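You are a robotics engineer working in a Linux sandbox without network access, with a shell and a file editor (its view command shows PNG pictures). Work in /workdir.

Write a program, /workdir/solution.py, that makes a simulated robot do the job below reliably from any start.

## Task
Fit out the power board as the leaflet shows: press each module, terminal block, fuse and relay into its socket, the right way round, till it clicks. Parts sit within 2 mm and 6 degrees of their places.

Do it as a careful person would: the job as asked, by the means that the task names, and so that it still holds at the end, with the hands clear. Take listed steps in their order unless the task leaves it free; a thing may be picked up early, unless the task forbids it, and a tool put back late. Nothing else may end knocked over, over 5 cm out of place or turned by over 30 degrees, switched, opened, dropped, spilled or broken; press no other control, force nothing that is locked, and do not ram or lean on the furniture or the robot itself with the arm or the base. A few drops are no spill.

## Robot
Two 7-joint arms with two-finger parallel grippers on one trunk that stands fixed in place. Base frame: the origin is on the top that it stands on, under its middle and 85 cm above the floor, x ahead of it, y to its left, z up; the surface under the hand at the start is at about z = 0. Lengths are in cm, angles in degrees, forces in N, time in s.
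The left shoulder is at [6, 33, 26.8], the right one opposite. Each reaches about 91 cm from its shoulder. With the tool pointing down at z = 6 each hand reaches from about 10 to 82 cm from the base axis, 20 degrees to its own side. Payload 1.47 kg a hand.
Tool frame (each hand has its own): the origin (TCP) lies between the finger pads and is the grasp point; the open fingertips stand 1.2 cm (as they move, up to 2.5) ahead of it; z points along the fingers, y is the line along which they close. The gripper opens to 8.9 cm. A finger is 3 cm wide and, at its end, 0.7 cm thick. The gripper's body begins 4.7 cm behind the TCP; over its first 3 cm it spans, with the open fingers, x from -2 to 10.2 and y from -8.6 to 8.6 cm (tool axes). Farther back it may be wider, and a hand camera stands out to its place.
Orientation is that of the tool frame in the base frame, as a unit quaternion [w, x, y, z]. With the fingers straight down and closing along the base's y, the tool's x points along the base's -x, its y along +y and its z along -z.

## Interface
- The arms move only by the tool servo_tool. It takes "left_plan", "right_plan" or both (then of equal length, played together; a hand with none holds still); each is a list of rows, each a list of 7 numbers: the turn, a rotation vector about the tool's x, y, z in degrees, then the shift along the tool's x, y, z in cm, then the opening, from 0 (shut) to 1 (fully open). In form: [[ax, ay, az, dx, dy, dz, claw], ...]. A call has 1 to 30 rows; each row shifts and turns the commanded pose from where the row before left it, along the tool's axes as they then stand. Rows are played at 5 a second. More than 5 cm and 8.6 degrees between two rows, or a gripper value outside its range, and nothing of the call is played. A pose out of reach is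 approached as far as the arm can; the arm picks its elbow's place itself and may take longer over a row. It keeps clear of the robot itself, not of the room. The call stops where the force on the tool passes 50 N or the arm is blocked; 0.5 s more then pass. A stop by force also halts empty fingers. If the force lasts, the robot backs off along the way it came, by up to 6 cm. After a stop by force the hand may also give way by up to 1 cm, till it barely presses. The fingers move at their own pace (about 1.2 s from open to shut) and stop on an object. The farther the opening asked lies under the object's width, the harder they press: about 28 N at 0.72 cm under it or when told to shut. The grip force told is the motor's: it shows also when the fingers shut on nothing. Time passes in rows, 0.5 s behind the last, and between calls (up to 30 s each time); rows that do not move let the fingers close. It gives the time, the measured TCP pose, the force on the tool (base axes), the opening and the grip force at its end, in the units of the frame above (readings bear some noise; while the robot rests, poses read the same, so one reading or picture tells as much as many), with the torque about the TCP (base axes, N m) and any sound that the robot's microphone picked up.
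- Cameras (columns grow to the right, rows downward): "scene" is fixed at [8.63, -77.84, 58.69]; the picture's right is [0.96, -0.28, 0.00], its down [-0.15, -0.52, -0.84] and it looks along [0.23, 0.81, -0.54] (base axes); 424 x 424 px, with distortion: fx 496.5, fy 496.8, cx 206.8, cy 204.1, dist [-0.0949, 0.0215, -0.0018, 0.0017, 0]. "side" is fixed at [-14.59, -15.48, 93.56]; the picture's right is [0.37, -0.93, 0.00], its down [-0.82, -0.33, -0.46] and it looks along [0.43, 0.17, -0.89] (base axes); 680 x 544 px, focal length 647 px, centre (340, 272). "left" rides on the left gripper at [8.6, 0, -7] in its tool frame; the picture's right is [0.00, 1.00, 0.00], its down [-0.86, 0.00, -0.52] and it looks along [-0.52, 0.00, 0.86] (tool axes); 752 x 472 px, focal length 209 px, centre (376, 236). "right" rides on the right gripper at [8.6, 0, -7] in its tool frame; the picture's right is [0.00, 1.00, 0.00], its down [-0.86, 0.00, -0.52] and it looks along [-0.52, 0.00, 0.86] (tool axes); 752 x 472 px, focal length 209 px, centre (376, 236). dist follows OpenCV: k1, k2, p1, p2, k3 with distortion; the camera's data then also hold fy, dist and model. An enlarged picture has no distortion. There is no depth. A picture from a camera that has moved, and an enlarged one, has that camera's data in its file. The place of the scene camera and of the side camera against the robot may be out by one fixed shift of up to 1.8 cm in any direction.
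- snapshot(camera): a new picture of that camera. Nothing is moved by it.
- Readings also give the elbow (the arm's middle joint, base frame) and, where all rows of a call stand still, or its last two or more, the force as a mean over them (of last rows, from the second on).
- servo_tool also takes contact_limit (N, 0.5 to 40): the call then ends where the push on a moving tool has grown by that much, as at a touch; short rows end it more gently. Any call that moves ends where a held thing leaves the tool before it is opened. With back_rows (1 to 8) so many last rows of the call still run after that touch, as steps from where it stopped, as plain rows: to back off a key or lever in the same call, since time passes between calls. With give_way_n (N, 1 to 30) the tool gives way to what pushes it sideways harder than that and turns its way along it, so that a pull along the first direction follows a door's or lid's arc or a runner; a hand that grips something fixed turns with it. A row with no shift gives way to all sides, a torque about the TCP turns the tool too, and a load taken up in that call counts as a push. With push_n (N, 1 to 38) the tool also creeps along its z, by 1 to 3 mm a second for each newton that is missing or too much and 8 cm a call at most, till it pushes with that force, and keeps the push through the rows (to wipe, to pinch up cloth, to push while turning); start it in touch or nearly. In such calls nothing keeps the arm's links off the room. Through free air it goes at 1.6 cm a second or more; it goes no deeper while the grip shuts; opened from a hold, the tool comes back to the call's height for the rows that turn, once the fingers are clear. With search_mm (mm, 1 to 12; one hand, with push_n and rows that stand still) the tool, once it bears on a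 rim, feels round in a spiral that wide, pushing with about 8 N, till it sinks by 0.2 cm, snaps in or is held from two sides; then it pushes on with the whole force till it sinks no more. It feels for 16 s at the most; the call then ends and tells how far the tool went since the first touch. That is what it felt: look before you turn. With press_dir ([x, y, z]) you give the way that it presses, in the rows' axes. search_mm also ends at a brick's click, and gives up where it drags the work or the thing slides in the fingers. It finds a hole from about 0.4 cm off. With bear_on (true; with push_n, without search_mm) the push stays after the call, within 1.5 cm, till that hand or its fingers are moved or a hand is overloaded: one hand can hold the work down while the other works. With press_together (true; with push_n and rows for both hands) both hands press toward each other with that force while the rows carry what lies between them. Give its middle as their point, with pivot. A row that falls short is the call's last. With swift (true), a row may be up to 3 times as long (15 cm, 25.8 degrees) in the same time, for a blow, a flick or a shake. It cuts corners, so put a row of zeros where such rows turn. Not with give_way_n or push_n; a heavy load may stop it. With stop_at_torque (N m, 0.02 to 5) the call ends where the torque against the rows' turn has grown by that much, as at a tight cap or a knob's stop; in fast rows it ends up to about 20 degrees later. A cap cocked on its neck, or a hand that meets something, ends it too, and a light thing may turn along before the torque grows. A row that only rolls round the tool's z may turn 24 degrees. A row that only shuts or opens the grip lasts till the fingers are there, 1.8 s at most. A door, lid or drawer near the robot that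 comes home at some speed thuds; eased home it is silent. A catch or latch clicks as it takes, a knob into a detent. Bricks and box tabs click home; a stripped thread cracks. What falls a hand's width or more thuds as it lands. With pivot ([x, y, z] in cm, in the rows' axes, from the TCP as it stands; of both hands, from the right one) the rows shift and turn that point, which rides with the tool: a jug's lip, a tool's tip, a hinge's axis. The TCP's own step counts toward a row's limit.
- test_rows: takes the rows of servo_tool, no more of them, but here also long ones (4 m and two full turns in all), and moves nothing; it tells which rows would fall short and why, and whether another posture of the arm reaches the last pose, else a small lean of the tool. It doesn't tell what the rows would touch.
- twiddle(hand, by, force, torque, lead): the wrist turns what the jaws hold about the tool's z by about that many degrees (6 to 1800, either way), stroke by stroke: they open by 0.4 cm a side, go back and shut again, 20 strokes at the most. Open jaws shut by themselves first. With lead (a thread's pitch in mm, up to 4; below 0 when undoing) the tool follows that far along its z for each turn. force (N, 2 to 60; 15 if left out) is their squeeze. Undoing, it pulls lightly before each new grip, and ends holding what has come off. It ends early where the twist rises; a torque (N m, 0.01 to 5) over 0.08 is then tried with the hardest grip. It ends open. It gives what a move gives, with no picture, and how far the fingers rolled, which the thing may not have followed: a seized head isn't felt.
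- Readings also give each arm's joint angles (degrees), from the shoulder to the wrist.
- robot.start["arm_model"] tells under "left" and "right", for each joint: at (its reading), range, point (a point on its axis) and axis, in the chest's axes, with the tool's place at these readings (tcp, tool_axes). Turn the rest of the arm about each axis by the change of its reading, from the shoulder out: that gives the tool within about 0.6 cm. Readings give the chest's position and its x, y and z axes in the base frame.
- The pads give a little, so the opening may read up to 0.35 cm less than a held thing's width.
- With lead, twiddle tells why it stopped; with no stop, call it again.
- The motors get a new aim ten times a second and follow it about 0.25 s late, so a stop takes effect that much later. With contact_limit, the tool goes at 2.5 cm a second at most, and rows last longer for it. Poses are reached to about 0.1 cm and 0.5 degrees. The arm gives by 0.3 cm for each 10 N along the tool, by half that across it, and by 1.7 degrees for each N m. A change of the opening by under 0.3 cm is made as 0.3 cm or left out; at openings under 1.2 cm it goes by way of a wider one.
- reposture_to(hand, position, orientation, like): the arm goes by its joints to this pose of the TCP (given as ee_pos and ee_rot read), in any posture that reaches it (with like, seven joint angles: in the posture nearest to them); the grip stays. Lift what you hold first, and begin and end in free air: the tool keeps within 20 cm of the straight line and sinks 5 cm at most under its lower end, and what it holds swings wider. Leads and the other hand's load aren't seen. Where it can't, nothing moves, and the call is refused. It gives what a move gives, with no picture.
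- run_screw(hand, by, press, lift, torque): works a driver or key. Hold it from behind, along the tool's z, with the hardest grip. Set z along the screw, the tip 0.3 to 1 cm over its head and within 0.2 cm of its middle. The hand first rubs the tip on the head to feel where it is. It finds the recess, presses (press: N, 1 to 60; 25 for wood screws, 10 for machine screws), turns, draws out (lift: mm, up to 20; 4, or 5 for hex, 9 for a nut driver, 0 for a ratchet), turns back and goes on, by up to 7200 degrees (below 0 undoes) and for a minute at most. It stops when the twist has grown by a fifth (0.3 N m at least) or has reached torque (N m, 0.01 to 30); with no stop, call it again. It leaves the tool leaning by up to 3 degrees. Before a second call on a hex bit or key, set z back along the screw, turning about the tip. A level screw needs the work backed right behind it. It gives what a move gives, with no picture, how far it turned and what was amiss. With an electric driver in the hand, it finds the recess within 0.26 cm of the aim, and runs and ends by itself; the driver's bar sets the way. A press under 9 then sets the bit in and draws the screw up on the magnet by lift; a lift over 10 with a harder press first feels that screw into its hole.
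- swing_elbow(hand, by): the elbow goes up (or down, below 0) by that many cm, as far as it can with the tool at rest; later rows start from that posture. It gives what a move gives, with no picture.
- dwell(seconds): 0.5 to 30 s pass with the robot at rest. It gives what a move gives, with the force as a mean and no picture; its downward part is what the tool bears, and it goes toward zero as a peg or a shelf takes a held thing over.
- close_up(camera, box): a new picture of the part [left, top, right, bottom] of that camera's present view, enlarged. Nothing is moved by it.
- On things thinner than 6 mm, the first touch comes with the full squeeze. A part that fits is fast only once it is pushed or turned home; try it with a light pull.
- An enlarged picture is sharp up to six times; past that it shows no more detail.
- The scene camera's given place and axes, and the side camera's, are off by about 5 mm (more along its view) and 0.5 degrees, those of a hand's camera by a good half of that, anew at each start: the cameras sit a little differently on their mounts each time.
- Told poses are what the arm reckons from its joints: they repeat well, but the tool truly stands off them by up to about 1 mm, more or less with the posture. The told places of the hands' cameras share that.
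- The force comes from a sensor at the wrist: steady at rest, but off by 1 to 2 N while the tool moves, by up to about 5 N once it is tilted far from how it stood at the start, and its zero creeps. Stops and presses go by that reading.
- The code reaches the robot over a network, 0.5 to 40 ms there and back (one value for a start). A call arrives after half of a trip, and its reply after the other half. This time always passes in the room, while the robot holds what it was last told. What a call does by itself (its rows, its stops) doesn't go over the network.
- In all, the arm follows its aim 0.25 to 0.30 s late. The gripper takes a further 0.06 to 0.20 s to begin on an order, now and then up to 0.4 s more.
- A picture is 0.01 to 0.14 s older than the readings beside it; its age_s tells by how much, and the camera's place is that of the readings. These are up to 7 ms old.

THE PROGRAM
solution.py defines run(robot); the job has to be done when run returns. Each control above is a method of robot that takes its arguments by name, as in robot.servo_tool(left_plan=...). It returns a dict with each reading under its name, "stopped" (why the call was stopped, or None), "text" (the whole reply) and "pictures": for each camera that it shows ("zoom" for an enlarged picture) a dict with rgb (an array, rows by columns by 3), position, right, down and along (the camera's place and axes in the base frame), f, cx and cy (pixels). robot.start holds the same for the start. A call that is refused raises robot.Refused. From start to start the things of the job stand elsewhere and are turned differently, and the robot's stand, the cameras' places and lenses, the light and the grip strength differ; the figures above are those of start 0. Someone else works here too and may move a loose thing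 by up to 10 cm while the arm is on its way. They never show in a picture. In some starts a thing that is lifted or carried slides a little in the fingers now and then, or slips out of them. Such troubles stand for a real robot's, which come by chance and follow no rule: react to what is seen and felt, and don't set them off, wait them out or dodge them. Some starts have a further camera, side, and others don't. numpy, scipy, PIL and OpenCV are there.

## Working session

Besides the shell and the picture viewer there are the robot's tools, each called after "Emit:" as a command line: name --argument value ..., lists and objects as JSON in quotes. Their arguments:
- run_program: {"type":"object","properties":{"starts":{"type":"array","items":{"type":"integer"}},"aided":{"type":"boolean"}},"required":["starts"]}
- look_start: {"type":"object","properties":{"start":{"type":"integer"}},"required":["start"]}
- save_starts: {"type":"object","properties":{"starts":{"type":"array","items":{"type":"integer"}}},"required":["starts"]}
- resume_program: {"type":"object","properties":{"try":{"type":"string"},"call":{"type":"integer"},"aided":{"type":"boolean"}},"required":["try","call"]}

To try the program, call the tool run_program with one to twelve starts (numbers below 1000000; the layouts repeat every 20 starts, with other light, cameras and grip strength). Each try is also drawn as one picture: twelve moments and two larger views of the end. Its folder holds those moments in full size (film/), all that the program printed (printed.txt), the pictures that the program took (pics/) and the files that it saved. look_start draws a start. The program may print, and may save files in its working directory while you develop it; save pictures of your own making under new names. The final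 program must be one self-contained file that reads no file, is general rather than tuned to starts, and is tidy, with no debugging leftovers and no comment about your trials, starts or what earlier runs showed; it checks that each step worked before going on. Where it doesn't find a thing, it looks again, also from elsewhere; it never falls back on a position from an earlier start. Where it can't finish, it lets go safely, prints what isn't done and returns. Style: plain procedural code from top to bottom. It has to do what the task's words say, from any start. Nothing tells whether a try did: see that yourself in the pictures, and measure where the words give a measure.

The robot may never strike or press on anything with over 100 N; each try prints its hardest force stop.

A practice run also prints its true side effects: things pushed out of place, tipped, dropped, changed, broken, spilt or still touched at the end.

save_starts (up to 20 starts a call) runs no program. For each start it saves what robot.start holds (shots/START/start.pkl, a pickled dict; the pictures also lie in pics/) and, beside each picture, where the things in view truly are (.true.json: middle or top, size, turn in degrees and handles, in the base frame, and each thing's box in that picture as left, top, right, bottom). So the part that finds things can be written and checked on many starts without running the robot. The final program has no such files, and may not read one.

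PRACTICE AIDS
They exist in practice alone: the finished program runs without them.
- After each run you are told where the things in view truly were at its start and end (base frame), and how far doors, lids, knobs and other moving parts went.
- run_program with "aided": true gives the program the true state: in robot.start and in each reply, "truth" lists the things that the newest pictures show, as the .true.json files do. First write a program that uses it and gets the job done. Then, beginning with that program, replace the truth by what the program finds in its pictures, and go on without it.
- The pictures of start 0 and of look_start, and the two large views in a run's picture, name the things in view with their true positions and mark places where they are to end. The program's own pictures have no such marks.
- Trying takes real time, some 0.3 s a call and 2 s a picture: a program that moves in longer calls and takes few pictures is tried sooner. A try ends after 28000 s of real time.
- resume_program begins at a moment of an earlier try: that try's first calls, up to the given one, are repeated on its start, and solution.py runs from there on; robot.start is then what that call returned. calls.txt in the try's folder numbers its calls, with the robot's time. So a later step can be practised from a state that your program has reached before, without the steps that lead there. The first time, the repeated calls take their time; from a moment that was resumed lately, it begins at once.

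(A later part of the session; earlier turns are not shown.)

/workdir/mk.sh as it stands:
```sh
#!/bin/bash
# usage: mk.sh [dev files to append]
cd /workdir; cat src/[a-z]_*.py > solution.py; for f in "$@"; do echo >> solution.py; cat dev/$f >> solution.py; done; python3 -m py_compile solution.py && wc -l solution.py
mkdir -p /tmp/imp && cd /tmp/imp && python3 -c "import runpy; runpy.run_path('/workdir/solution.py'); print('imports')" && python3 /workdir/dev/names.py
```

```bash
cd /workdir && cat src/j_plan.py src/k_handle.py
```

```text
# ---------------------------------------------------------------- choosing grips

LEANS = (0, 3, -3, 8, -8, 15, -15, 25, -25, 35, -35, 45, -45)


def reach_along(origins, direction, solids):
    """How far parallel rays get before they meet one of the solids, which count as sharp boxes or, with no core, as balls."""
    axes, half = solids[:, :9].reshape(-1, 3, 3), solids[:, 12:15] + solids[:, 15:]
    local = (origins @ axes.transpose(1, 0, 2).reshape(3, -1)).reshape(len(origins), -1, 3) - np.einsum("nj,njk->nk", solids[:, 9:12], axes)
    slope = direction @ axes
    slope = np.where(abs(slope) < 1e-9, 1e-9, slope)
    a, b = (-half - local) / slope, (half - local) / slope
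    near, far = np.minimum(a, b).max(-1), np.maximum(a, b).min(-1)
    for k in np.flatnonzero(~solids[:, 12:15].any(1)):
        middle = -local[:, k] @ slope[k]
        squared = solids[k, 15] ** 2 - (local[:, k] ** 2).sum(1) + middle ** 2
        half_chord = np.sign(squared) * np.sqrt(abs(squared))
        near[:, k], far[:, k] = middle - half_chord, middle + half_chord
    return np.where((near <= far) & (far > 0), near, np.inf).min(1)


def grips_along(handle, frame, obstacles, play):
    """The best grips on a handle with the tool turned as frame, in the part's frame. Each goes as deep as the obstacles allow."""
    low, high = np.array(handle.low), np.array(handle.high)
    closing = abs(frame[:3, 1]) > 0.5
    width = (high - low)[closing][0]
    spans = [[0.0] if shut else np.linspace(-0.5, 0.5, 17)[1::2] * size for shut, size in zip(closing, high - low)]
    face = np.array(list(itertools.product(*spans))) @ frame[:3, :3]
    frame = pose(frame[:3, :3], (low + high) / 2)
    xs = np.arange(-90, 91) * 0.05

    def room(lanes, half_width):
        starts = np.array(list(itertools.product(xs, np.outer([1, -1], width / 2 + lanes).ravel(), [-6.0])))
        depths = reach_along(carry(frame, starts), frame[:3, 2], obstacles).reshape(len(xs), -1).min(1) - 6
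        return minimum_filter1d(depths, 2 * half_width + 1)

    limit = np.minimum(room(np.linspace(0.05, play + 0.82, 6), 32), room(np.linspace(play + 1, play + 1.5, 3), 20) + 0.55)
    tips = np.minimum(limit, min(face[:, 2].max() + 0.5, face[:, 2].min() + 2.0))
    inside = np.minimum(tips[:, None] - 0.1 - face[:, 2], 1.5 - abs(face[:, 0] - xs[:, None]))
    hold = np.clip(inside / 0.4, 0, 1).mean(1) * np.prod((high - low)[~closing])
    firmness = hold / (hold + 0.12) - 0.01 * abs(xs) - 0.05 * (play < 0.5)
    best = [k for k in np.argsort(-firmness) if firmness[k] > 0.07]
    best = best[:1] + [k for k in best if abs(k - best[0]) > 10][:1]
    return [Record(pose=frame @ shift(xs[k], 0, tips[k] - fingertip(width)), width=width, opening=max(width + 2 * play, 1.3),
                   firmness=firmness[k]) for k in best]


def close_to(point, solids):
    return solids[[gaps(np.array([[*point, 0]]), solid[None], 9)[0] < 7 for solid in solids]]


def grips_on(kind, toward, obstacles, leans):
    """Grips that come from about the direction toward; all in the part's frame."""
    obstacles, found = close_to(kind.middle, np.concatenate([obstacles, kind.solids])), []
    for (axis, handle), lean in itertools.product(kind.handles, leans):
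        closing = np.eye(3)[axis]
        if abs(toward @ closing) < 0.7:
            approach = unit(toward - toward @ closing * closing)
            frame = pose(np.array([np.cross(closing, approach), closing, approach]).T) @ turn(y=lean)
            for play in (0.6, 0.25):
                found += grips_along(handle, frame, obstacles, play)
    found += [Record(**{**vars(grip), "pose": grip.pose @ turn(z=180)}) for grip in found]
    return sorted(found, key=lambda grip: -grip.firmness + 0.1 * (1 - grip.pose[:3, 2] @ toward))


def solids_around(cell, thing):
    """Everything on the bench but thing. Of what looks like parts, only as many count as are still loose."""
    solids = [fixed_solids(cell)]
    for paint in PAINTS:
        likely = sorted((other for other in cell.loose if other.kind.paint == paint), key=lambda other: -rank(cell, other))
        solids += [placed(other.pose, other.kind.solids) for other in likely[:sum(wanted(cell, kind) for kind in KINDS if kind.paint == paint)]
                   if other is not thing and rank(cell, other) > 0.7 * other.kind.sure]
    return np.concatenate(solids)


def finger_obstacles(cell, thing):
    """What the fingers have to keep out of around a loose part, in the part's frame."""
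    return placed(inverse(thing.pose), close_to(middle_of(thing), np.concatenate([solids_around(cell, thing), cell.berth])))


def backed_off(T):
    """The place on the tool's line of approach where it is clear of all that lies on the bench."""
    return T @ shift(z=-7.5 / max(-T[2, 2], 0.6))


def cost_at(cell, arm, T, opening, solids):
    """How awkward it is for an arm to bring its hand in to T, and the posture that it does it in."""
    shape, limits = hand_shape(round(opening, 1)), np.concatenate([solids, cell.stand, arm.other.at_rest])
    postures = postures_for(arm, T)
    postures = postures[awkwardness(arm, postures) < 9]
    if not len(postures) or not len(postures_for(arm, backed_off(T))):
        return np.inf, None
    room = min(gaps(moved(T @ shift(z=-back), shape.body), limits).min() for back in (0, 4, 8))
    berth = min(gaps(moved(T, shape.tips), cell.berth).min(), gaps(moved(T, shape.body), cell.berth).min() - 0.4)
    if room < 0.4 or berth < -0.15 or gaps(moved(T, shape.tips), cell.stand).min() < 0.3:
        return np.inf, None
    clearance = arm_gaps(arm, postures, limits)
    costs = awkwardness(arm, postures) + np.where(clearance > TRAVEL_GAP, 0.6 * (4 - clearance), np.inf)
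    failures = sum(who is arm and np.all(np.less(apart(T, where), (3, 20))) for who, where in cell.failed)
    return costs.min() + 1.5 * max(0, 2 - room) + 4 * max(0, 0.5 - berth) + 6 * failures, postures[costs.argmin()]


def seats_of(cell, part):
    """The poses in which a part sits right: a fuse goes in either way round."""
    return [cell.board @ part.seat @ turn(z=yaw) for yaw in ((0, 180) if part.kind.either_way else (0,))]


def cost_of_fitting(cell, arm, part, grip):
    return min(cost_at(cell, arm, seat @ grip.pose, grip.opening, fixed_solids(cell))[0] for seat in seats_of(cell, part))


def socket_solids(cell, part):
    """What the fingers meet around a part's socket, in the part's frame."""
    return placed(inverse(cell.board @ part.seat @ shift(z=part.kind.overlap - 0.1)), fixed_solids(cell))


def tried_before(cell, T):
    """How often fingers have set out for just this place in vain, whichever hand it was and whichever way round."""
    return sum(np.linalg.norm(T[:3, 3] - where[:3, 3]) < 0.7 and abs((T * where)[:3, 1:3].sum(0)).min() > 0.97 for _, where in cell.failed)


def pickups(cell, thing, grips, count):
    """The handiest ways for either arm to take these grips on a loose part, the best first."""
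    solids, found = solids_around(cell, thing), []
    for grip in sorted(grips[:900], key=lambda grip: tried_before(cell, thing.pose @ grip.pose)):
        T = thing.pose @ grip.pose
        if len(found) < count and T[2, 2] < -0.6:
            for arm in cell.arms:
                cost, posture = cost_at(cell, arm, T, grip.opening, solids)
                if cost < np.inf:
                    cost += 4 * (1 + T[2, 2]) - 30 * grip.firmness + 8 * tried_before(cell, T)
                    found.append(Record(arm=arm, grip=grip, posture=posture, cost=cost, taking=None))
    return sorted(found, key=lambda pickup: pickup.cost)


def plan_direct(cell, part, thing):
    """One hand takes the part so that it can also put it in."""
    obstacles = np.concatenate([finger_obstacles(cell, thing), socket_solids(cell, part)])
    grips = grips_on(part.kind, np.array([0, 0, -1.0]), obstacles, (0, 10, -10, 20, -20, 30, -30))
    for grip in grips:
        grip.firmness -= 1.5 * (1 + grip.pose[2, 2])
    options = pickups(cell, thing, sorted([grip for grip in grips if grip.firmness > 0.25], key=lambda grip: -grip.firmness), 16)
    for option in options:
        option.cost += cost_of_fitting(cell, option.arm, part, option.grip)
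    return min((option for option in options if option.cost < np.inf), key=lambda option: option.cost, default=None)


def taking_grips(cell, part):
    """The grips with which the second hand takes a part over."""
    below = solids_of([block(9, 9, (-9, part.kind.cut), None)])
    grips = grips_on(part.kind, np.array([0, 0, -1.0]), np.concatenate([socket_solids(cell, part), below]), (0,))
    return [grip for grip in grips if grip.firmness > max(0.4, grips[0].firmness - 0.2) and abs(grip.pose[:2, 3]).max() < 0.1
            and grip.opening > grip.width + 1]


def finger_space(grip, margin):
    """The room that the fingers need to come in to a grip and to close, in the part's frame."""
    tip, blocks = max(fingertip(grip.width), fingertip(grip.opening)) + margin, []
    for side, (half, thick, back) in itertools.product((1, -1), ((1.6, 0.72, 0), (0.9, 1.4, 0.65))):
        blocks.append(block(half + margin, (side * grip.width / 2, side * (grip.opening / 2 + thick + margin)), (tip - 9, tip - back), None))
    return solids_of(blocks, grip.pose)


def plan_meeting(cell, giver, giving, taking):
    """Where the part is to be held so that both arms get at it, and their postures there."""
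    taker, arms, grips = giver.other, (giver, giver.other), (giving, taking)
    shapes = [hand_shape(round(grip.opening, 1)) for grip in grips]
    if min(gaps(moved(grips[k].pose, shapes[k].body), placed(grips[1 - k].pose, shapes[1 - k].solids)).min() for k in (0, 1)) < 0.4:
        return None
    across = unit(taking.pose[:3, 2] - giving.pose[:3, 2]) * giver.side
    up = -taking.pose[:3, 2] - giving.pose[:3, 2] + [1e-3, 2e-3, 0]
    up = unit(up - up @ across * across)
    level = pose(np.array([np.cross(across, up), across, up]))
    solids, options = surroundings(cell, giver, False), []
    for _ in range(450):
        place = cell.random.uniform((18, -22, 8), (40, 22, 26))
        T = shift(*place) @ turn(z=cell.random.uniform(-50, 50)) @ turn(*cell.random.uniform(-1, 1, 2) * (30, 45)) @ level
        if min(gaps(moved(T @ grip.pose, shape.coarse), solids).min() for grip, shape in zip(grips, shapes)) > 2:
            costs = [awkwardness(arm, postures_for(arm, T @ grip.pose @ shift(z=-3))).min(initial=99) for arm, grip in zip(arms, grips)]
            options.append((sum(costs) + 0.4 * place[2] + 1.5 * on_board(cell, place), T))
    for cost, T in sorted(options, key=lambda option: option[0])[:8]:
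        first, _ = free_postures(giver, T @ giving.pose, solids, np.zeros(7))
        if len(first):
            first = first[awkwardness(giver, first).argmin()]
            both = np.concatenate([solids, arm_solids(giver, first, giving.opening)])
            second = [free_postures(taker, T @ taking.pose @ shift(z=-back), both, np.zeros(7))[0] for back in (0, 7)]
            if cost < 27 and all(map(len, second)):
                return Record(pose=T, cost=cost, postures=(first, second[0][awkwardness(taker, second[0]).argmin()]))
    return None


def plan_handover(cell, part, thing, least_firmness):
    """One hand takes the part by its lower half, and the other takes it from there the right way up."""
    around, down, options = finger_obstacles(cell, thing), -thing.pose[2, :3], []
    for taking in taking_grips(cell, part):
        grips = grips_on(part.kind, down, np.concatenate([around, finger_space(taking, 0.07)]), LEANS)
        for option in pickups(cell, thing, [grip for grip in grips if grip.firmness > least_firmness], 12):
            spread = np.degrees(np.arccos(np.clip(option.grip.pose[:3, 2] @ taking.pose[:3, 2], -1, 1)))
            option.cost += cost_of_fitting(cell, option.arm.other, part, taking) - 15 * taking.firmness + 0.08 * max(0, spread - 100)
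            option.taking = taking
            options.append(option)
    planned = []
    for option in sorted(options, key=lambda option: option.cost)[:14]:
        option.meeting = option.cost < np.inf and len(planned) < 4 and plan_meeting(cell, option.arm, option.grip, option.taking)
        planned += [option] if option.meeting else []
    return min(planned, key=lambda option: option.cost + option.meeting.cost, default=None)


def free_spots(cell, near):
    """Level places on the bench with room for the fingers all round; the roomiest and those close to near first."""
    solids, spots = np.concatenate([solids_around(cell, None), cell.stand]), []
    radii = np.arange(0.5, 10.1, 0.5)
    funnel = np.array([[(r * np.cos(a), r * np.sin(a), max(0.3, r - 4.7), 0) for a in np.arange(24) * np.pi / 12] for r in radii])
    places = carry(cell.site, [(x, y, 0) for x in np.arange(-14, 5.0) for y in np.arange(-34, 35.0)])
    places[:, 2] = ground(cell, places)
    for place in places[(places[:, 0] > 17) & ~on_board(cell, places, 2) & (np.linalg.norm((places - near)[:, :2], axis=1) > 4)]:
        around = funnel + [*place, 0]
        level = abs(ground(cell, around[..., :3].reshape(-1, 3)) - place[2]).reshape(len(radii), -1) < 0.05
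        room = 0.5 * np.cumprod((gaps(around, solids) > 0.25).all(1) & (level.all(1) | (radii > 3))).sum()
        if room >= 3:
            headroom = gaps(np.array([[*place + [0, 0, 14], 0]]), solids, 11)[0]
            spots.append((np.linalg.norm(place[:2] - near[:2]) - 2.5 * headroom - 25 * np.sqrt(room), place))
    spaced = []
    for _, place in sorted(spots, key=lambda spot: spot[0]):
        spaced += [place] if all(np.linalg.norm(place - other) > 2.9 for other in spaced) else []
    return spaced


def plan_pinch(cell, thing):
    """A way to lift a part that lies awkwardly: the fingers close level, if need be across its corners."""
    kind, around, grips = thing.kind, finger_obstacles(cell, thing), []
    flattest = thing.pose[:2, abs(thing.pose[2, :3]).argmin()]
    for yaw in arctan(flattest[1], flattest[0]) + np.arange(0, 180, 10):
        level = shift(*carry(thing.pose, kind.body)) @ turn(z=yaw)
        x, y, z = carry(inverse(level) @ thing.pose, kind.corners).T
        handle = block(0.45, (y.min(), y.max()), (z.min(), min(z.max(), 0.3)), None)
        askew = np.degrees(np.arccos(min(abs(level[:3, 1] @ thing.pose[:3, :3]).max(), 1)))
        for lean, play in itertools.product(LEANS, (0.6, 0.25)):
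            for grip in grips_along(handle, DOWN @ turn(y=lean), placed(inverse(level) @ thing.pose, around), play):
                firmness = grip.firmness - 0.006 * askew
                grips += [Record(**{**vars(grip), "pose": inverse(thing.pose) @ level @ grip.pose @ turn(z=flip), "firmness": firmness})
                          for flip in (0, 180) if grip.firmness > 0.2]
    return next(iter(pickups(cell, thing, sorted(grips, key=lambda grip: -grip.firmness), 16)), None)


# ---------------------------------------------------------------- picking up, putting down and passing from hand to hand

def held(cell, arm):
    return tool(cell, arm) @ arm.load.in_hand


def view_of(cell, arm, kind, T, covers=(), shadowless=False):
    """A close picture of the part at T, taken at rest."""
    settle(cell)
    view = bench_view(cell, arm, carry(T, kind.middle), kind.radius + 1.0)
    view.blockers += covers
    view.shadowless = shadowless
    return view


def close_in(cell, arm, kind, T, grip, covers=()):
    """Looks at the part, comes closer, looks again, and lines the open fingers up just short of it. Returns its pose."""
    views = []
    short = fingertip(grip.width) - carry(inverse(grip.pose), kind.corners)[:, 2].min() + 0.5
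    for last in (False, True):
        views.append(view_of(cell, arm, kind, T, covers, bool(covers)))
        T, merit = track(cell, kind, views, T, [(0.2, 0.2, 0.2, 0, 0, 0)])
        if merit < 0.15:
            raise Setback(f"the {kind.name} is no longer where it was")
        move(cell, arm, T @ grip.pose @ shift(z=-short - 0.4 * (not last)), 1.5, contact_limit=6)
    return T


def slide_over(cell, arm, kind, T, grip):
    """Slides the open fingers over the part. A grip that reaches down to the bench goes by touch."""
    goal = T @ grip.pose
    tips = carry(goal, [(x, y * grip.opening / 2, fingertip(grip.width)) for x in (-1.6, 1.6) for y in (-1, 1)])
    height = (tips[:, 2] - ground(cell, tips)).min()
    by_touch = height < 0.6 and tips[:, 2].min() < carry(T, kind.corners)[:, 2].min() + 0.12
    stopped = glide(cell, arm, goal @ shift(z=by_touch * (min(height, 0) - 0.25)), 0.3, contact_limit=3)
    if by_touch and not stopped:
        glide(cell, arm, goal @ shift(z=max(height, 0) + 0.25), 0.05, contact_limit=2)
    if carry(inverse(goal), tool(cell, arm)[:3, 3])[2] < min(height, 0) - 0.3:
        raise Setback(f"the fingers met something on their way to the {kind.name}")


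def grasp(cell, arm, kind, T, grip):
    slide_over(cell, arm, kind, T, grip)
    if abs(set_fingers(cell, arm, grip.width - 0.75 if grip.width > 1.2 and grip.firmness < 0.6 else 0) - grip.width) > 0.25:
        set_fingers(cell, arm, grip.opening)
        raise Setback(f"the {kind.name} did not come squarely between the fingers")
    arm.load = Record(kind=kind, grip=grip, in_hand=between_pads(inverse(tool(cell, arm)) @ T, grip))


def pinch(cell, arm, kind, T, grip):
    """Closes the fingers bit by bit on a part that may turn between them."""
    slide_over(cell, arm, kind, T, grip)
    for under in (0.4, 0.8, 1.2):
        if set_fingers(cell, arm, grip.width - under) > 0.3 and reading(cell, arm, "gripper_force") > 10:
            arm.load = Record(kind=kind, grip=grip, in_hand=inverse(tool(cell, arm)) @ T)
            return
    set_fingers(cell, arm, grip.opening)
    raise Setback(f"the {kind.name} did not stay between the fingers")


def between_pads(in_hand, grip):
    """The part's pose in the hand once the pads have squared and centred it."""
    off = in_hand @ grip.pose
    return shift(off[0, 3], 0, off[2, 3]) @ turn(y=turn_vector(off[:3, :3])[1]) @ inverse(grip.pose)


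def seen_in_hand(cell, kind, view, T):
    """Where a picture shows a part that was held at T. A part that slides between the pads is likeliest to slide down."""
    down_the_pads = (view.tool @ turn(y=arctan(-view.tool[2, 0], -view.tool[2, 2])))[:3, :3]
    return track(cell, kind, [view], T, [(0.02, 0.01, 0.4, 0, 1, 0), (0.15, 0.03, 0.3, 0.4, 6, 0.4)], down_the_pads)


def check_hold(cell, arm):
    """Looks how the part sits in the hand, in case it has slid."""
    load = arm.load
    if abs(reading(cell, arm, "opening") - load.grip.width) > 0.25:
        raise Setback(f"the {load.kind.name} is no longer squarely between the fingers")
    view = view_of(cell, arm, load.kind, held(cell, arm), shadowless=True)
    seen, merit = seen_in_hand(cell, load.kind, view, view.tool @ load.in_hand)
    if merit < 0.02:
        raise Setback(f"the {load.kind.name} has shifted in the fingers")
    load.in_hand = inverse(view.tool) @ seen
    return view


def approach(cell, arm, T, opening, posture):
    """Brings the hand onto its line of approach to T. A place that it sets out for again and again gets less favoured."""
    park(cell, arm.other)
    set_fingers(cell, arm, opening)
    cell.failed.append((arm, T))
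    if not visit(cell, arm, [backed_off(T)], posture):
        raise Setback(f"the {arm.name} arm finds no way to the part")


def pick_up(cell, thing, pickup, take=grasp):
    arm, grip = pickup.arm, pickup.grip
    approach(cell, arm, thing.pose @ grip.pose, grip.opening, pickup.posture)
    cell.loose = [other for other in cell.loose if other is not thing]
    take(cell, arm, thing.kind, close_in(cell, arm, thing.kind, thing.pose, grip), grip)
    lifted = shift(z=1.2) @ aim(cell, arm)
    stopped = glide(cell, arm, lifted, 0.6)
    if stopped not in (None, OUT_OF_REACH):
        raise Setback(f"the {thing.kind.name} did not come up: {stopped}")
    move(cell, arm, shift(z=-1.2) @ backed_off(lifted), 2.5)


def release(cell, arm, play=0.2):
    set_fingers(cell, arm, max(arm.load.grip.opening, reading(cell, arm, "opening") + 2 * play))
    arm.load = None


def open_and_leave(cell, arm, distance, play=0.2):
    release(cell, arm, play)
    move(cell, arm, aim(cell, arm) @ shift(z=-distance), 1.0, contact_limit=10)


def set_down_here(cell, arm):
    """Lowers what the hand holds till it touches, and lets go."""
    kind = arm.load.kind
    corners = carry(held(cell, arm), kind.corners)
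    drop = (corners[:, 2] - ground(cell, corners)).min()
    if not glide(cell, arm, shift(z=0.8 - drop) @ aim(cell, arm), 1.5, contact_limit=4):
        glide(cell, arm, shift(z=-1.4) @ aim(cell, arm), 0.08, contact_limit=2)
    cell.loose.append(Record(kind=kind, pose=held(cell, arm), score=9))
    open_and_leave(cell, arm, 8, 0.6)


def put_down(cell, arm):
    """Sets what the hand holds down in the open."""
    load, T = arm.load, tool(cell, arm)
    axes = pose(T[:3, :3]) if T[2, 2] < -0.7 else DOWN
    park(cell, arm.other)
    for place in free_spots(cell, T[:3, 3]):
        poses = []
        for yaw in range(0, 360, 30):
            lying = turn(z=yaw) @ axes @ load.in_hand
            lowest = min(carry(lying, load.kind.corners)[:, 2].min(), moved(turn(z=yaw) @ axes, hand_shape(round(arm.opening, 1)).tips)[:, 2].min())
            goal = shift(*place - carry(lying, load.kind.middle) * [1, 1, 0] - [0, 0, lowest]) @ turn(z=yaw) @ axes
            if cost_at(cell, arm, goal, arm.opening, solids_around(cell, None))[0] < 8:
                poses.append(shift(z=7.5) @ goal)
        if visit(cell, arm, poses):
            return set_down_here(cell, arm)
    raise Setback(f"the {arm.name} hand finds no place to put the {load.kind.name} down")


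def right_way_round(kind, view, T):
    """Whether a view of the part's top agrees with T better than with T turned about its upright."""
    lens = evidence_about(view, carry(T, kind.middle))
    scores = [exact_score(kind, lens, fit_pose(kind.model, T @ turn(z=yaw), [view], (0.05, 0.05, 0.05, 1, 1, 1), (0.06, 0.03))[0])[0]
              for yaw in (0, 90, 180, 270)]
    return kind.either_way or scores[0] > max(scores) - 0.3


def meet(cell, giver, taking, meeting):
    """Brings the part to the meeting place and the other hand to where it sees it, choosing another place if need be."""
    load = giver.load
    for _ in range(4):
        if (meeting and visit(cell, giver, [meeting.pose @ inverse(load.in_hand)], meeting.postures[0])
                and visit(cell, giver.other, [held(cell, giver) @ taking.pose @ shift(z=-7)], meeting.postures[1])):
            return
        meeting = plan_meeting(cell, giver, Record(pose=inverse(load.in_hand), opening=load.grip.opening), taking)
    raise Setback("the hands find no way to meet")


def hand_over(cell, giver, plan):
    """The other hand takes the part with the grip that it is put in with."""
    taker, kind, taking = giver.other, giver.load.kind, plan.taking
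    check_hold(cell, giver)
    set_fingers(cell, taker, taking.opening)
    meet(cell, giver, taking, plan.meeting)
    first = check_hold(cell, giver)
    covers = [(hand_shape(round(giver.opening, 1)).model, tool(cell, giver))]
    second = view_of(cell, taker, kind, held(cell, giver), covers, True)
    seen, _ = track(cell, kind, [second], held(cell, giver), [(0.15, 0.15, 0.15, 0, 0, 0)])
    as_it_seemed = right_way_round(kind, second, seen)
    between_arms = shift(*(seen - held(cell, giver))[:3, 3])
    second.eye = inverse(between_arms) @ second.eye
    squared, _ = fit_pose(kind.model, held(cell, giver), [first, second], (0.03, 0.03, 0.03, 2, 2, 2), (0.08, 0.05, 0.03, 0.015))
    grasp(cell, taker, kind, close_in(cell, taker, kind, between_arms @ squared, taking, covers), taking)
    open_and_leave(cell, giver, 7)
    check_hold(cell, taker)
    park(cell, giver)
    if not as_it_seemed:
        raise Setback(f"the {kind.name} is not the way round that it seemed")
```

```bash
cd /workdir && cat src/l_fit.py src/m_run.py; cat dev/devlog.py dev/devrun.py; ./mk.sh devlog.py devrun.py | grep -v "unused local"
```

```text
# ---------------------------------------------------------------- putting a part in

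TRIAL_PRESS, HARDEST_PRESS = 18, 32
CLICKS = ("snap", "click")


def board_nearby(cell, arm, part):
    """The board's pose as this arm has it in its present posture; the board has a little play in its brackets."""
    view = look(cell, arm, carry(cell.board, part.seat[:3, 3]), 6.5)
    view.blockers += fitted_covers(cell, cell.board) + [(part.kind.model, held(cell, arm) if arm.load else cell.board @ part.seat)]
    board, support = fit_pose(BOARD, cell.board, [view], (0.1, 0.1, 0.05, 0.05, 0.05, 0.3), (0.25, 0.15, 0.1, 0.06, 0.03), cell.board @ part.seat)
    if support < 0.22:
        cell.board_lost = True
        raise Setback("the power board is not where it was")
    return board


def press(cell, arm, force, unloaded, lowest):
    """Pushes down step by step up to a force, giving way to the sides, till it clicks or the tool is at the height lowest."""
    for _ in range(20):
        felt = reading(cell, arm, "wrist_force") - unloaded
        if felt[2] > force or tool(cell, arm)[2, 3] < lowest:
            return False
        move(cell, arm, shift(*np.clip(0.02 * felt[:2], -0.12, 0.12), -np.clip(0.035 * (force - felt[2]), 0.06, 0.15)) @ aim(cell, arm))
        if any(sound in cell.now["text"].partition("heard:")[2] for sound in CLICKS):
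            return True
    return False


def try_socket(cell, arm, kind, seat, aside):
    """Sets the held part on its socket and presses, hard only once it begins to sink. Returns whether it clicked."""
    home = seat @ inverse(arm.load.in_hand) @ shift(x=aside)
    move(cell, arm, shift(z=kind.pins + 0.3) @ home, 0.5, contact_limit=4)
    unloaded = reading(cell, arm, "wrist_force")
    glide(cell, arm, shift(z=0.2) @ home, 0.1, contact_limit=3)
    touched = tool(cell, arm)[2, 3]
    clicked = press(cell, arm, TRIAL_PRESS, unloaded, home[2, 3] - 0.3)
    if not clicked and tool(cell, arm)[2, 3] < max(touched - 0.15, home[2, 3] + kind.pins - 0.25):
        clicked = press(cell, arm, HARDEST_PRESS, unloaded, home[2, 3] - 0.3)
    glide(cell, arm, tool(cell, arm))
    return clicked


def put_in(cell, arm, part):
    """Lines the held part up over its socket, presses it in and lets go. Returns whether it clicked."""
    kind, load, seats = part.kind, arm.load, seats_of(cell, part)
    if not visit(cell, arm, [shift(z=6.5) @ seat @ inverse(load.in_hand) for seat in seats]):
        cell.failed += [(arm, seat @ inverse(load.in_hand)) for seat in seats]
        raise Setback(f"the {arm.name} arm finds no way to the {kind.name}'s socket")
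    on_board_as = inverse(cell.board) @ min(seats, key=lambda seat: apart(seat, held(cell, arm))[1])
    check_hold(cell, arm)
    seat = board_nearby(cell, arm, part) @ on_board_as
    for aside in (0, -0.12, 0.12, 0, -0.24, 0.24):
        move(cell, arm, shift(z=kind.pins + 1.2) @ seat @ inverse(load.in_hand), 1.5, contact_limit=5)
        check_hold(cell, arm)
        seat = board_nearby(cell, arm, part) @ on_board_as
        clicked = try_socket(cell, arm, kind, seat, aside)
        if not clicked:
            check_hold(cell, arm)
        if clicked or (inverse(seat) @ held(cell, arm))[2, 3] < kind.pins - 0.3:
            open_and_leave(cell, arm, 3)
            return clicked
    raise Setback(f"the {kind.name} does not enter its socket")


def standing_in_socket(cell, arm, part):
    """Looks at the socket. Returns the part's pose there against its seat, or None if it is not seen to stand in it."""
    settle(cell)
    board, kind = board_nearby(cell, arm, part), part.kind
    view = view_of(cell, arm, kind, board @ part.seat, [(BOARD, board)] + fitted_covers(cell, board))
    fits = [track(cell, kind, [view], board @ part.seat @ shift(z=height), [(0.02, 0.02, 0.15, 2, 2, 1)], board[:3, :3])
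            for height in (0, 0.7 * kind.pins)]
    lens = evidence_about(view, carry(board @ part.seat, kind.middle))
    T, merit = max(fits, key=lambda fit: exact_score(kind, lens, fit[0])[0])
    return inverse(board @ part.seat) @ T if merit > 0.15 else None


def press_from_above(cell, arm, part):
    """Presses a part that stands in its socket home with the shut fingertips. Returns whether it clicked."""
    kind, seat = part.kind, cell.board @ part.seat
    move(cell, arm, shift(z=4) @ aim(cell, arm))
    set_fingers(cell, arm, 0)
    solids = np.concatenate([fixed_solids(cell), placed(seat, kind.solids)])
    homes = [seat @ shift(z=kind.top + fingertip(0)) @ turn(z=yaw) @ DOWN for yaw in range(0, 360, 90)]
    homes = [T for T in homes if gaps(moved(T, hand_shape(0.0).tips), solids).min() > -0.05 and cost_at(cell, arm, T, 0, solids)[0] < np.inf]
    if not visit(cell, arm, [shift(z=6.5) @ T for T in homes]):
        raise Setback(f"the {arm.name} hand finds no way to press on the {kind.name}")
    settle(cell)
    home = board_nearby(cell, arm, part) @ inverse(cell.board) @ min(homes, key=lambda T: apart(T, tool(cell, arm))[1])
    move(cell, arm, shift(z=kind.pins + 0.5) @ home, 1.0, contact_limit=4)
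    unloaded = reading(cell, arm, "wrist_force")
    glide(cell, arm, home, 0.1, contact_limit=3)
    clicked = press(cell, arm, HARDEST_PRESS, unloaded, home[2, 3] - 0.3)
    move(cell, arm, shift(z=3) @ tool(cell, arm), 1.0)
    set_fingers(cell, arm, 3.5)
    return clicked


def see_home(cell, arm, part, clicked):
    """Makes sure that the part is home, and presses it once more if it did not click."""
    part.fitted = clicked
    if not clicked and standing_in_socket(cell, arm, part) is not None:
        part.fitted = press_from_above(cell, arm, part)
    if not part.fitted:
        standing = standing_in_socket(cell, arm, part)
        part.fitted = standing is not None and standing[2, 3] < 0.12
    move(cell, arm, shift(z=4.5) @ aim(cell, arm))
    if not part.fitted:
        raise Setback(f"the {part.kind.name} did not go home")


# ---------------------------------------------------------------- the job

ATTEMPTS = 16


def back_off(cell, arm):
    """Brings a hand clear of the other hand and of the bench. What will not come along is let go."""
    if arm.load and reading(cell, arm, "opening") < arm.asked + 0.12:
        arm.load = None
    if arm.load and arm.other.load:
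        release(cell, arm)
    if not arm.load and arm.opening < 1.3:
        set_fingers(cell, arm, 1.3)
    T = tool(cell, arm)
    if apart(T, tool(cell, arm.other))[0] < 10 and not arm.load and T[2, 3] > 7:
        glide(cell, arm, T @ shift(z=-7), 1.5, contact_limit=12)
    elif T[2, 3] < 11.5:
        stopped = glide(cell, arm, shift(z=12 - T[2, 3]) @ T, 1.5, contact_limit=12)
        if arm.load and stopped not in (None, OUT_OF_REACH):
            release(cell, arm)
        if stopped:
            glide(cell, arm, backed_off(tool(cell, arm)), 1.5, contact_limit=12)


def recover(cell):
    """Leaves both hands empty and clear after a setback. What one of them still holds is put down in the open."""
    for last in (False, False, True):
        settle(cell, 1.5)
        for arm in sorted(cell.arms, key=lambda arm: arm.load is not None):
            back_off(cell, arm)
        holder = next((arm for arm in cell.arms if arm.load), None)
        if holder is None:
            return
        try:
            return set_down_here(cell, holder) if last else put_down(cell, holder)
        except Exception as setback:
            print(setback)


def survey(cell):
    """Finds the board and takes a first look at the parts to both sides of it."""
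    cell.site = None
    for arm in cell.arms:
        T = tool(cell, arm)
        if T[2, 3] < arm.shoulder[2] + 3:
            glide(cell, arm, shift(z=arm.shoulder[2] + 3 - T[2, 3]) @ T)
    find_board(cell)
    calibrate(cell)
    for side in (1, -1):
        scan(cell, cell.board[1, 3] + 20 * side, 0)


def fit_once(cell, part, thing, attempt):
    """Fits the part, or else moves it to where it is easier to get at."""
    stuck = attempt % 3 == 2 and sum(np.linalg.norm(T[:3, 3] - middle_of(thing)) < 4.5 for _, T in cell.failed) > 1
    plan = None if stuck else plan_direct(cell, part, thing) or plan_handover(cell, part, thing, 0.1 if part.shifted else 0.2)
    if plan is None:
        plan, part.shifted = plan_pinch(cell, thing), True
        if plan is None:
            raise Setback(f"neither hand can get at the {part.kind.name}")
        pick_up(cell, thing, plan, pinch)
        return put_down(cell, plan.arm)
    arm = plan.arm
    pick_up(cell, thing, plan)
    if plan.taking:
        hand_over(cell, arm, plan)
        arm = arm.other
    else:
        check_hold(cell, arm)
    see_home(cell, arm, part, put_in(cell, arm, part))


def fit(cell, part):
    """Finds and fits one part, looking over the bench again after each setback."""
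    seen = [middle_of(thing)[1] for thing in cell.loose if thing.kind is part.kind]
    part.last_seen, cell.failed, afresh = np.mean(seen or cell.board[1, 3]), [], False
    for attempt in range(ATTEMPTS):
        try:
            if cell.board_lost:
                find_board(cell)
            thing = find(cell, part, afresh) or find(cell, part, True)
            if thing is None:
                print(f"The {part.kind.name} is not to be found.")
                return
            fit_once(cell, part, thing, attempt)
            afresh = False
        except Exception as setback:
            print(f"Setback with the {part.kind.name}: {setback}")
            afresh = True
            recover(cell)
        if part.fitted:
            return


def run(robot):
    cell = set_up(robot)
    for _ in range(3):
        try:
            survey(cell)
            break
        except Exception as setback:
            print(f"Setback while looking over the bench: {setback}")
            cell.board = None
            recover(cell)
    for part in cell.parts * 2:
        if cell.board is not None and not part.fitted:
            fit(cell, part)
    for arm in cell.arms:
        try:
            park(cell, arm)
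        except Setback as setback:
            print(setback)
    missing = [part.kind.name for part in cell.parts if not part.fitted]
    print("Not done: " + ", ".join(missing) if missing else "All parts are in their sockets.")
import pickle,time,sys
np.set_printoptions(precision=2,suppress=True,linewidth=200)
LOG=[]; TAG=['']; DEV=open('dev.txt','w'); CELL=[None]
def note(*a): print(*a,file=DEV,flush=True)
def who(n=2,depth=3):
    out=[];f=sys._getframe(n)
    while f and len(out)<depth:
        if f.f_code.co_name not in('call','glide','move','look','_look','bench_view','view_of','wrapped','<genexpr>','<lambda>'): out.append(f.f_code.co_name)
        f=f.f_back
    return '<'.join(out)
class Spy:
    def __init__(s,real): s.real=real; s.start=real.start; s.Refused=real.Refused; s.n=0; s.last=None
    def __getattr__(s,name):
        def call(**k):
            s.n+=1
            try: r=getattr(s.real,name)(**k)
            except s.real.Refused as e: note('#',s.n,who(),name,'REFUSED',str(e)[:200],k.get('like')); raise
            s.last=r
            if name in('servo_tool','reposture_to'):
                h=k.get('hand') or ('left' if 'left_plan' in k else 'right'); opts={a:b for a,b in k.items() if 'plan' not in a and a not in('hand','position','orientation','like')}
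                extra=' | '.join(l for l in r['text'].split('\n') if not l.startswith(('t:','left_','right_','chest')) and l.strip() and 'joints allow' not in l and 'stops so far' not in l and 'head pan' not in l)
                note(f"#{s.n} t{r['t']:.1f} {who()} {h[0]}",opts or '',np.array(r[h+'_ee_pos']),*(('q',np.round(r[h+'_joint angles']).astype(int)) if name[0]=='r' else ('F',np.array(r[h+'_wrist_force']),'w',r[h+'_opening'],'g',r[h+'_gripper_force'])),extra[:400],'STOP '+r['stopped'] if r['stopped'] and r['stopped'] not in extra else '')
            return r
        return call
_set_up=set_up
def set_up(robot):
    CELL[0]=_set_up(Spy(robot)); return CELL[0]
_look=look
def look(cell,arm,target,half):
    v=_look(cell,arm,target,half); r=cell.robot.last; p=r['pictures']['zoom']
    v.number=len(LOG)
    LOG.append(dict(tag=TAG[0],caller=who(1),call=cell.robot.n,hand=arm.name,t=cell.now['t'],png=cv2.imencode('.png',p['rgb'][...,::-1])[1],tool=v.tool,eye=v.eye,f=v.f,centre=v.centre,white=arm.white.copy(),opening=arm.opening,target=np.array(target),
        truth=r.get('truth'),mount=arm.mount.copy(),zero=arm.zero.copy(),board=cell.board,other=(tool(cell,arm.other),arm.other.opening,reading(cell,arm.other,'joint angles')),joints=reading(cell,arm,'joint angles'),fits=[],load=arm.load and (arm.load.kind.name,arm.load.in_hand.copy())))
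    return v
_track=track
def track(cell,kind,views,T,spread,axes=np.eye(3)):
    R,s=_track(cell,kind,views,T,spread,axes); A=views[-1].tool[:3,:3]
    note('   track',who(1,2),'v',[v.number for v in views],'sup %.2f'%s,'d(tool)',(carry(R,kind.middle)-carry(T,kind.middle))@A,turn_vector(R[:3,:3]@T[:3,:3].T)@A)
    for v in views: LOG[v.number]['fits'].append((kind.name,R,T))
    return R,s
_pose_in=pose_in
def pose_in(cell,kind,views,target,radius):
    r=_pose_in(cell,kind,views,target,radius)
    if len(views)>1 or r.score>2: note('   pose_in',kind.name,[v.number for v in views],middle_of(r),'tilt %.0f score %.1f merit %.2f lead %.1f'%(np.degrees(np.arccos(r.pose[2,2])),r.score,r.merit,r.lead))
    for v in views: LOG[v.number]['fits'].append((kind.name,r.pose,None))
    return r
def save_log(): pickle.dump(LOG,open('log.pkl','wb'))
def gs(g): return f"ax{abs(g.pose[:3,1]).argmax()} w{g.width:.2f}/{g.opening:.1f} f{g.firmness:.2f} tip {carry(g.pose,(0,0,fingertip(g.width)))} z {g.pose[:3,2]}"

_recover=recover
def recover(cell):
    e=sys.exc_info()[1]
    if e is not None and not isinstance(e,_Setback): note('EXC',traceback.format_exc()); print(traceback.format_exc()[-600:])
    _recover(cell)
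import traceback
def _wrap(name,after):
    f=globals()[name]
    def wrapped(*a,**k):
        t=time.process_time(); r=f(*a,**k); after(r,time.process_time()-t,*a,**k); return r
    globals()[name]=wrapped
def _plan(label):
    def after(r,dt,cell,*a):
        if r is None: note('PLAN',label,'none','%.1fs'%dt)
        elif hasattr(r,'grip'): note('PLAN',label,r.arm.name,gs(r.grip),'cost %.1f'%r.cost,'%.1fs'%dt,*(('\n     taking',gs(r.taking),'meet',r.meeting.pose[:3,3],'%.1f'%r.meeting.cost) if r.taking else ()))
        else: note('PLAN',label,r.arm.name,r.start[:3,3],r.way,'%.1fs'%dt)
    return after
for _n in('plan_direct','plan_handover','plan_pinch'): _wrap(_n,_plan(_n))
_wrap('standing_in_socket',lambda r,dt,*a: note('   STANDING',None if r is None else (r[:3,3],turn_vector(r[:3,:3]))))
_wrap('board_nearby',lambda r,dt,cell,arm,part: note('   board_nearby v',len(LOG)-1,carry(r,part.seat[:3,3])-carry(cell.board,part.seat[:3,3]),turn_vector(r[:3,:3]@cell.board[:3,:3].T)))
_wrap('right_way_round',lambda r,dt,*a: r or note('   WRONG WAY'))
_wrap('try_socket',lambda r,dt,cell,arm,kind,seat,aside: note('   TRY aside',aside,'clicked',r,'height %.2f'%(inverse(seat)@held(cell,arm))[2,3],'home z %.2f'%(seat@inverse(arm.load.in_hand))[2,3]))
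_wrap('calibrate',lambda r,dt,cell: note('BOARD',cell.board[:3,3],turn_vector(cell.board[:3,:3])))
_wrap('find_route',lambda r,dt,cell,arm,*a: (r is None or len(r)>1 or dt>1) and note('   route',arm.name,r and len(r),'%.1fs'%dt))
_fit=fit
def fit(cell,part):
    TAG[0]=part.kind.name; note('=====',part.kind.name,'t',cell.now['t'],'call',cell.robot.n); r=_fit(cell,part); note('===== RESULT',part.kind.name,part.fitted); save_log(); return r
_Setback=Setback
class Setback(_Setback):
    def __init__(s,m): super().__init__(m); note('SETBACK',who(2),m)
_run=run
def run(robot):
    try: _run(robot)
    except Exception: note(traceback.format_exc()); print(traceback.format_exc()[-1200:])
    finally: save_log(); print('t',CELL[0].now['t'],'calls',CELL[0].robot.n)
2125 solution.py
imports
undefined: set() unused: {'inner', 'fuse_blocks', 'terminal_blocks', 'edge_colour'}
```

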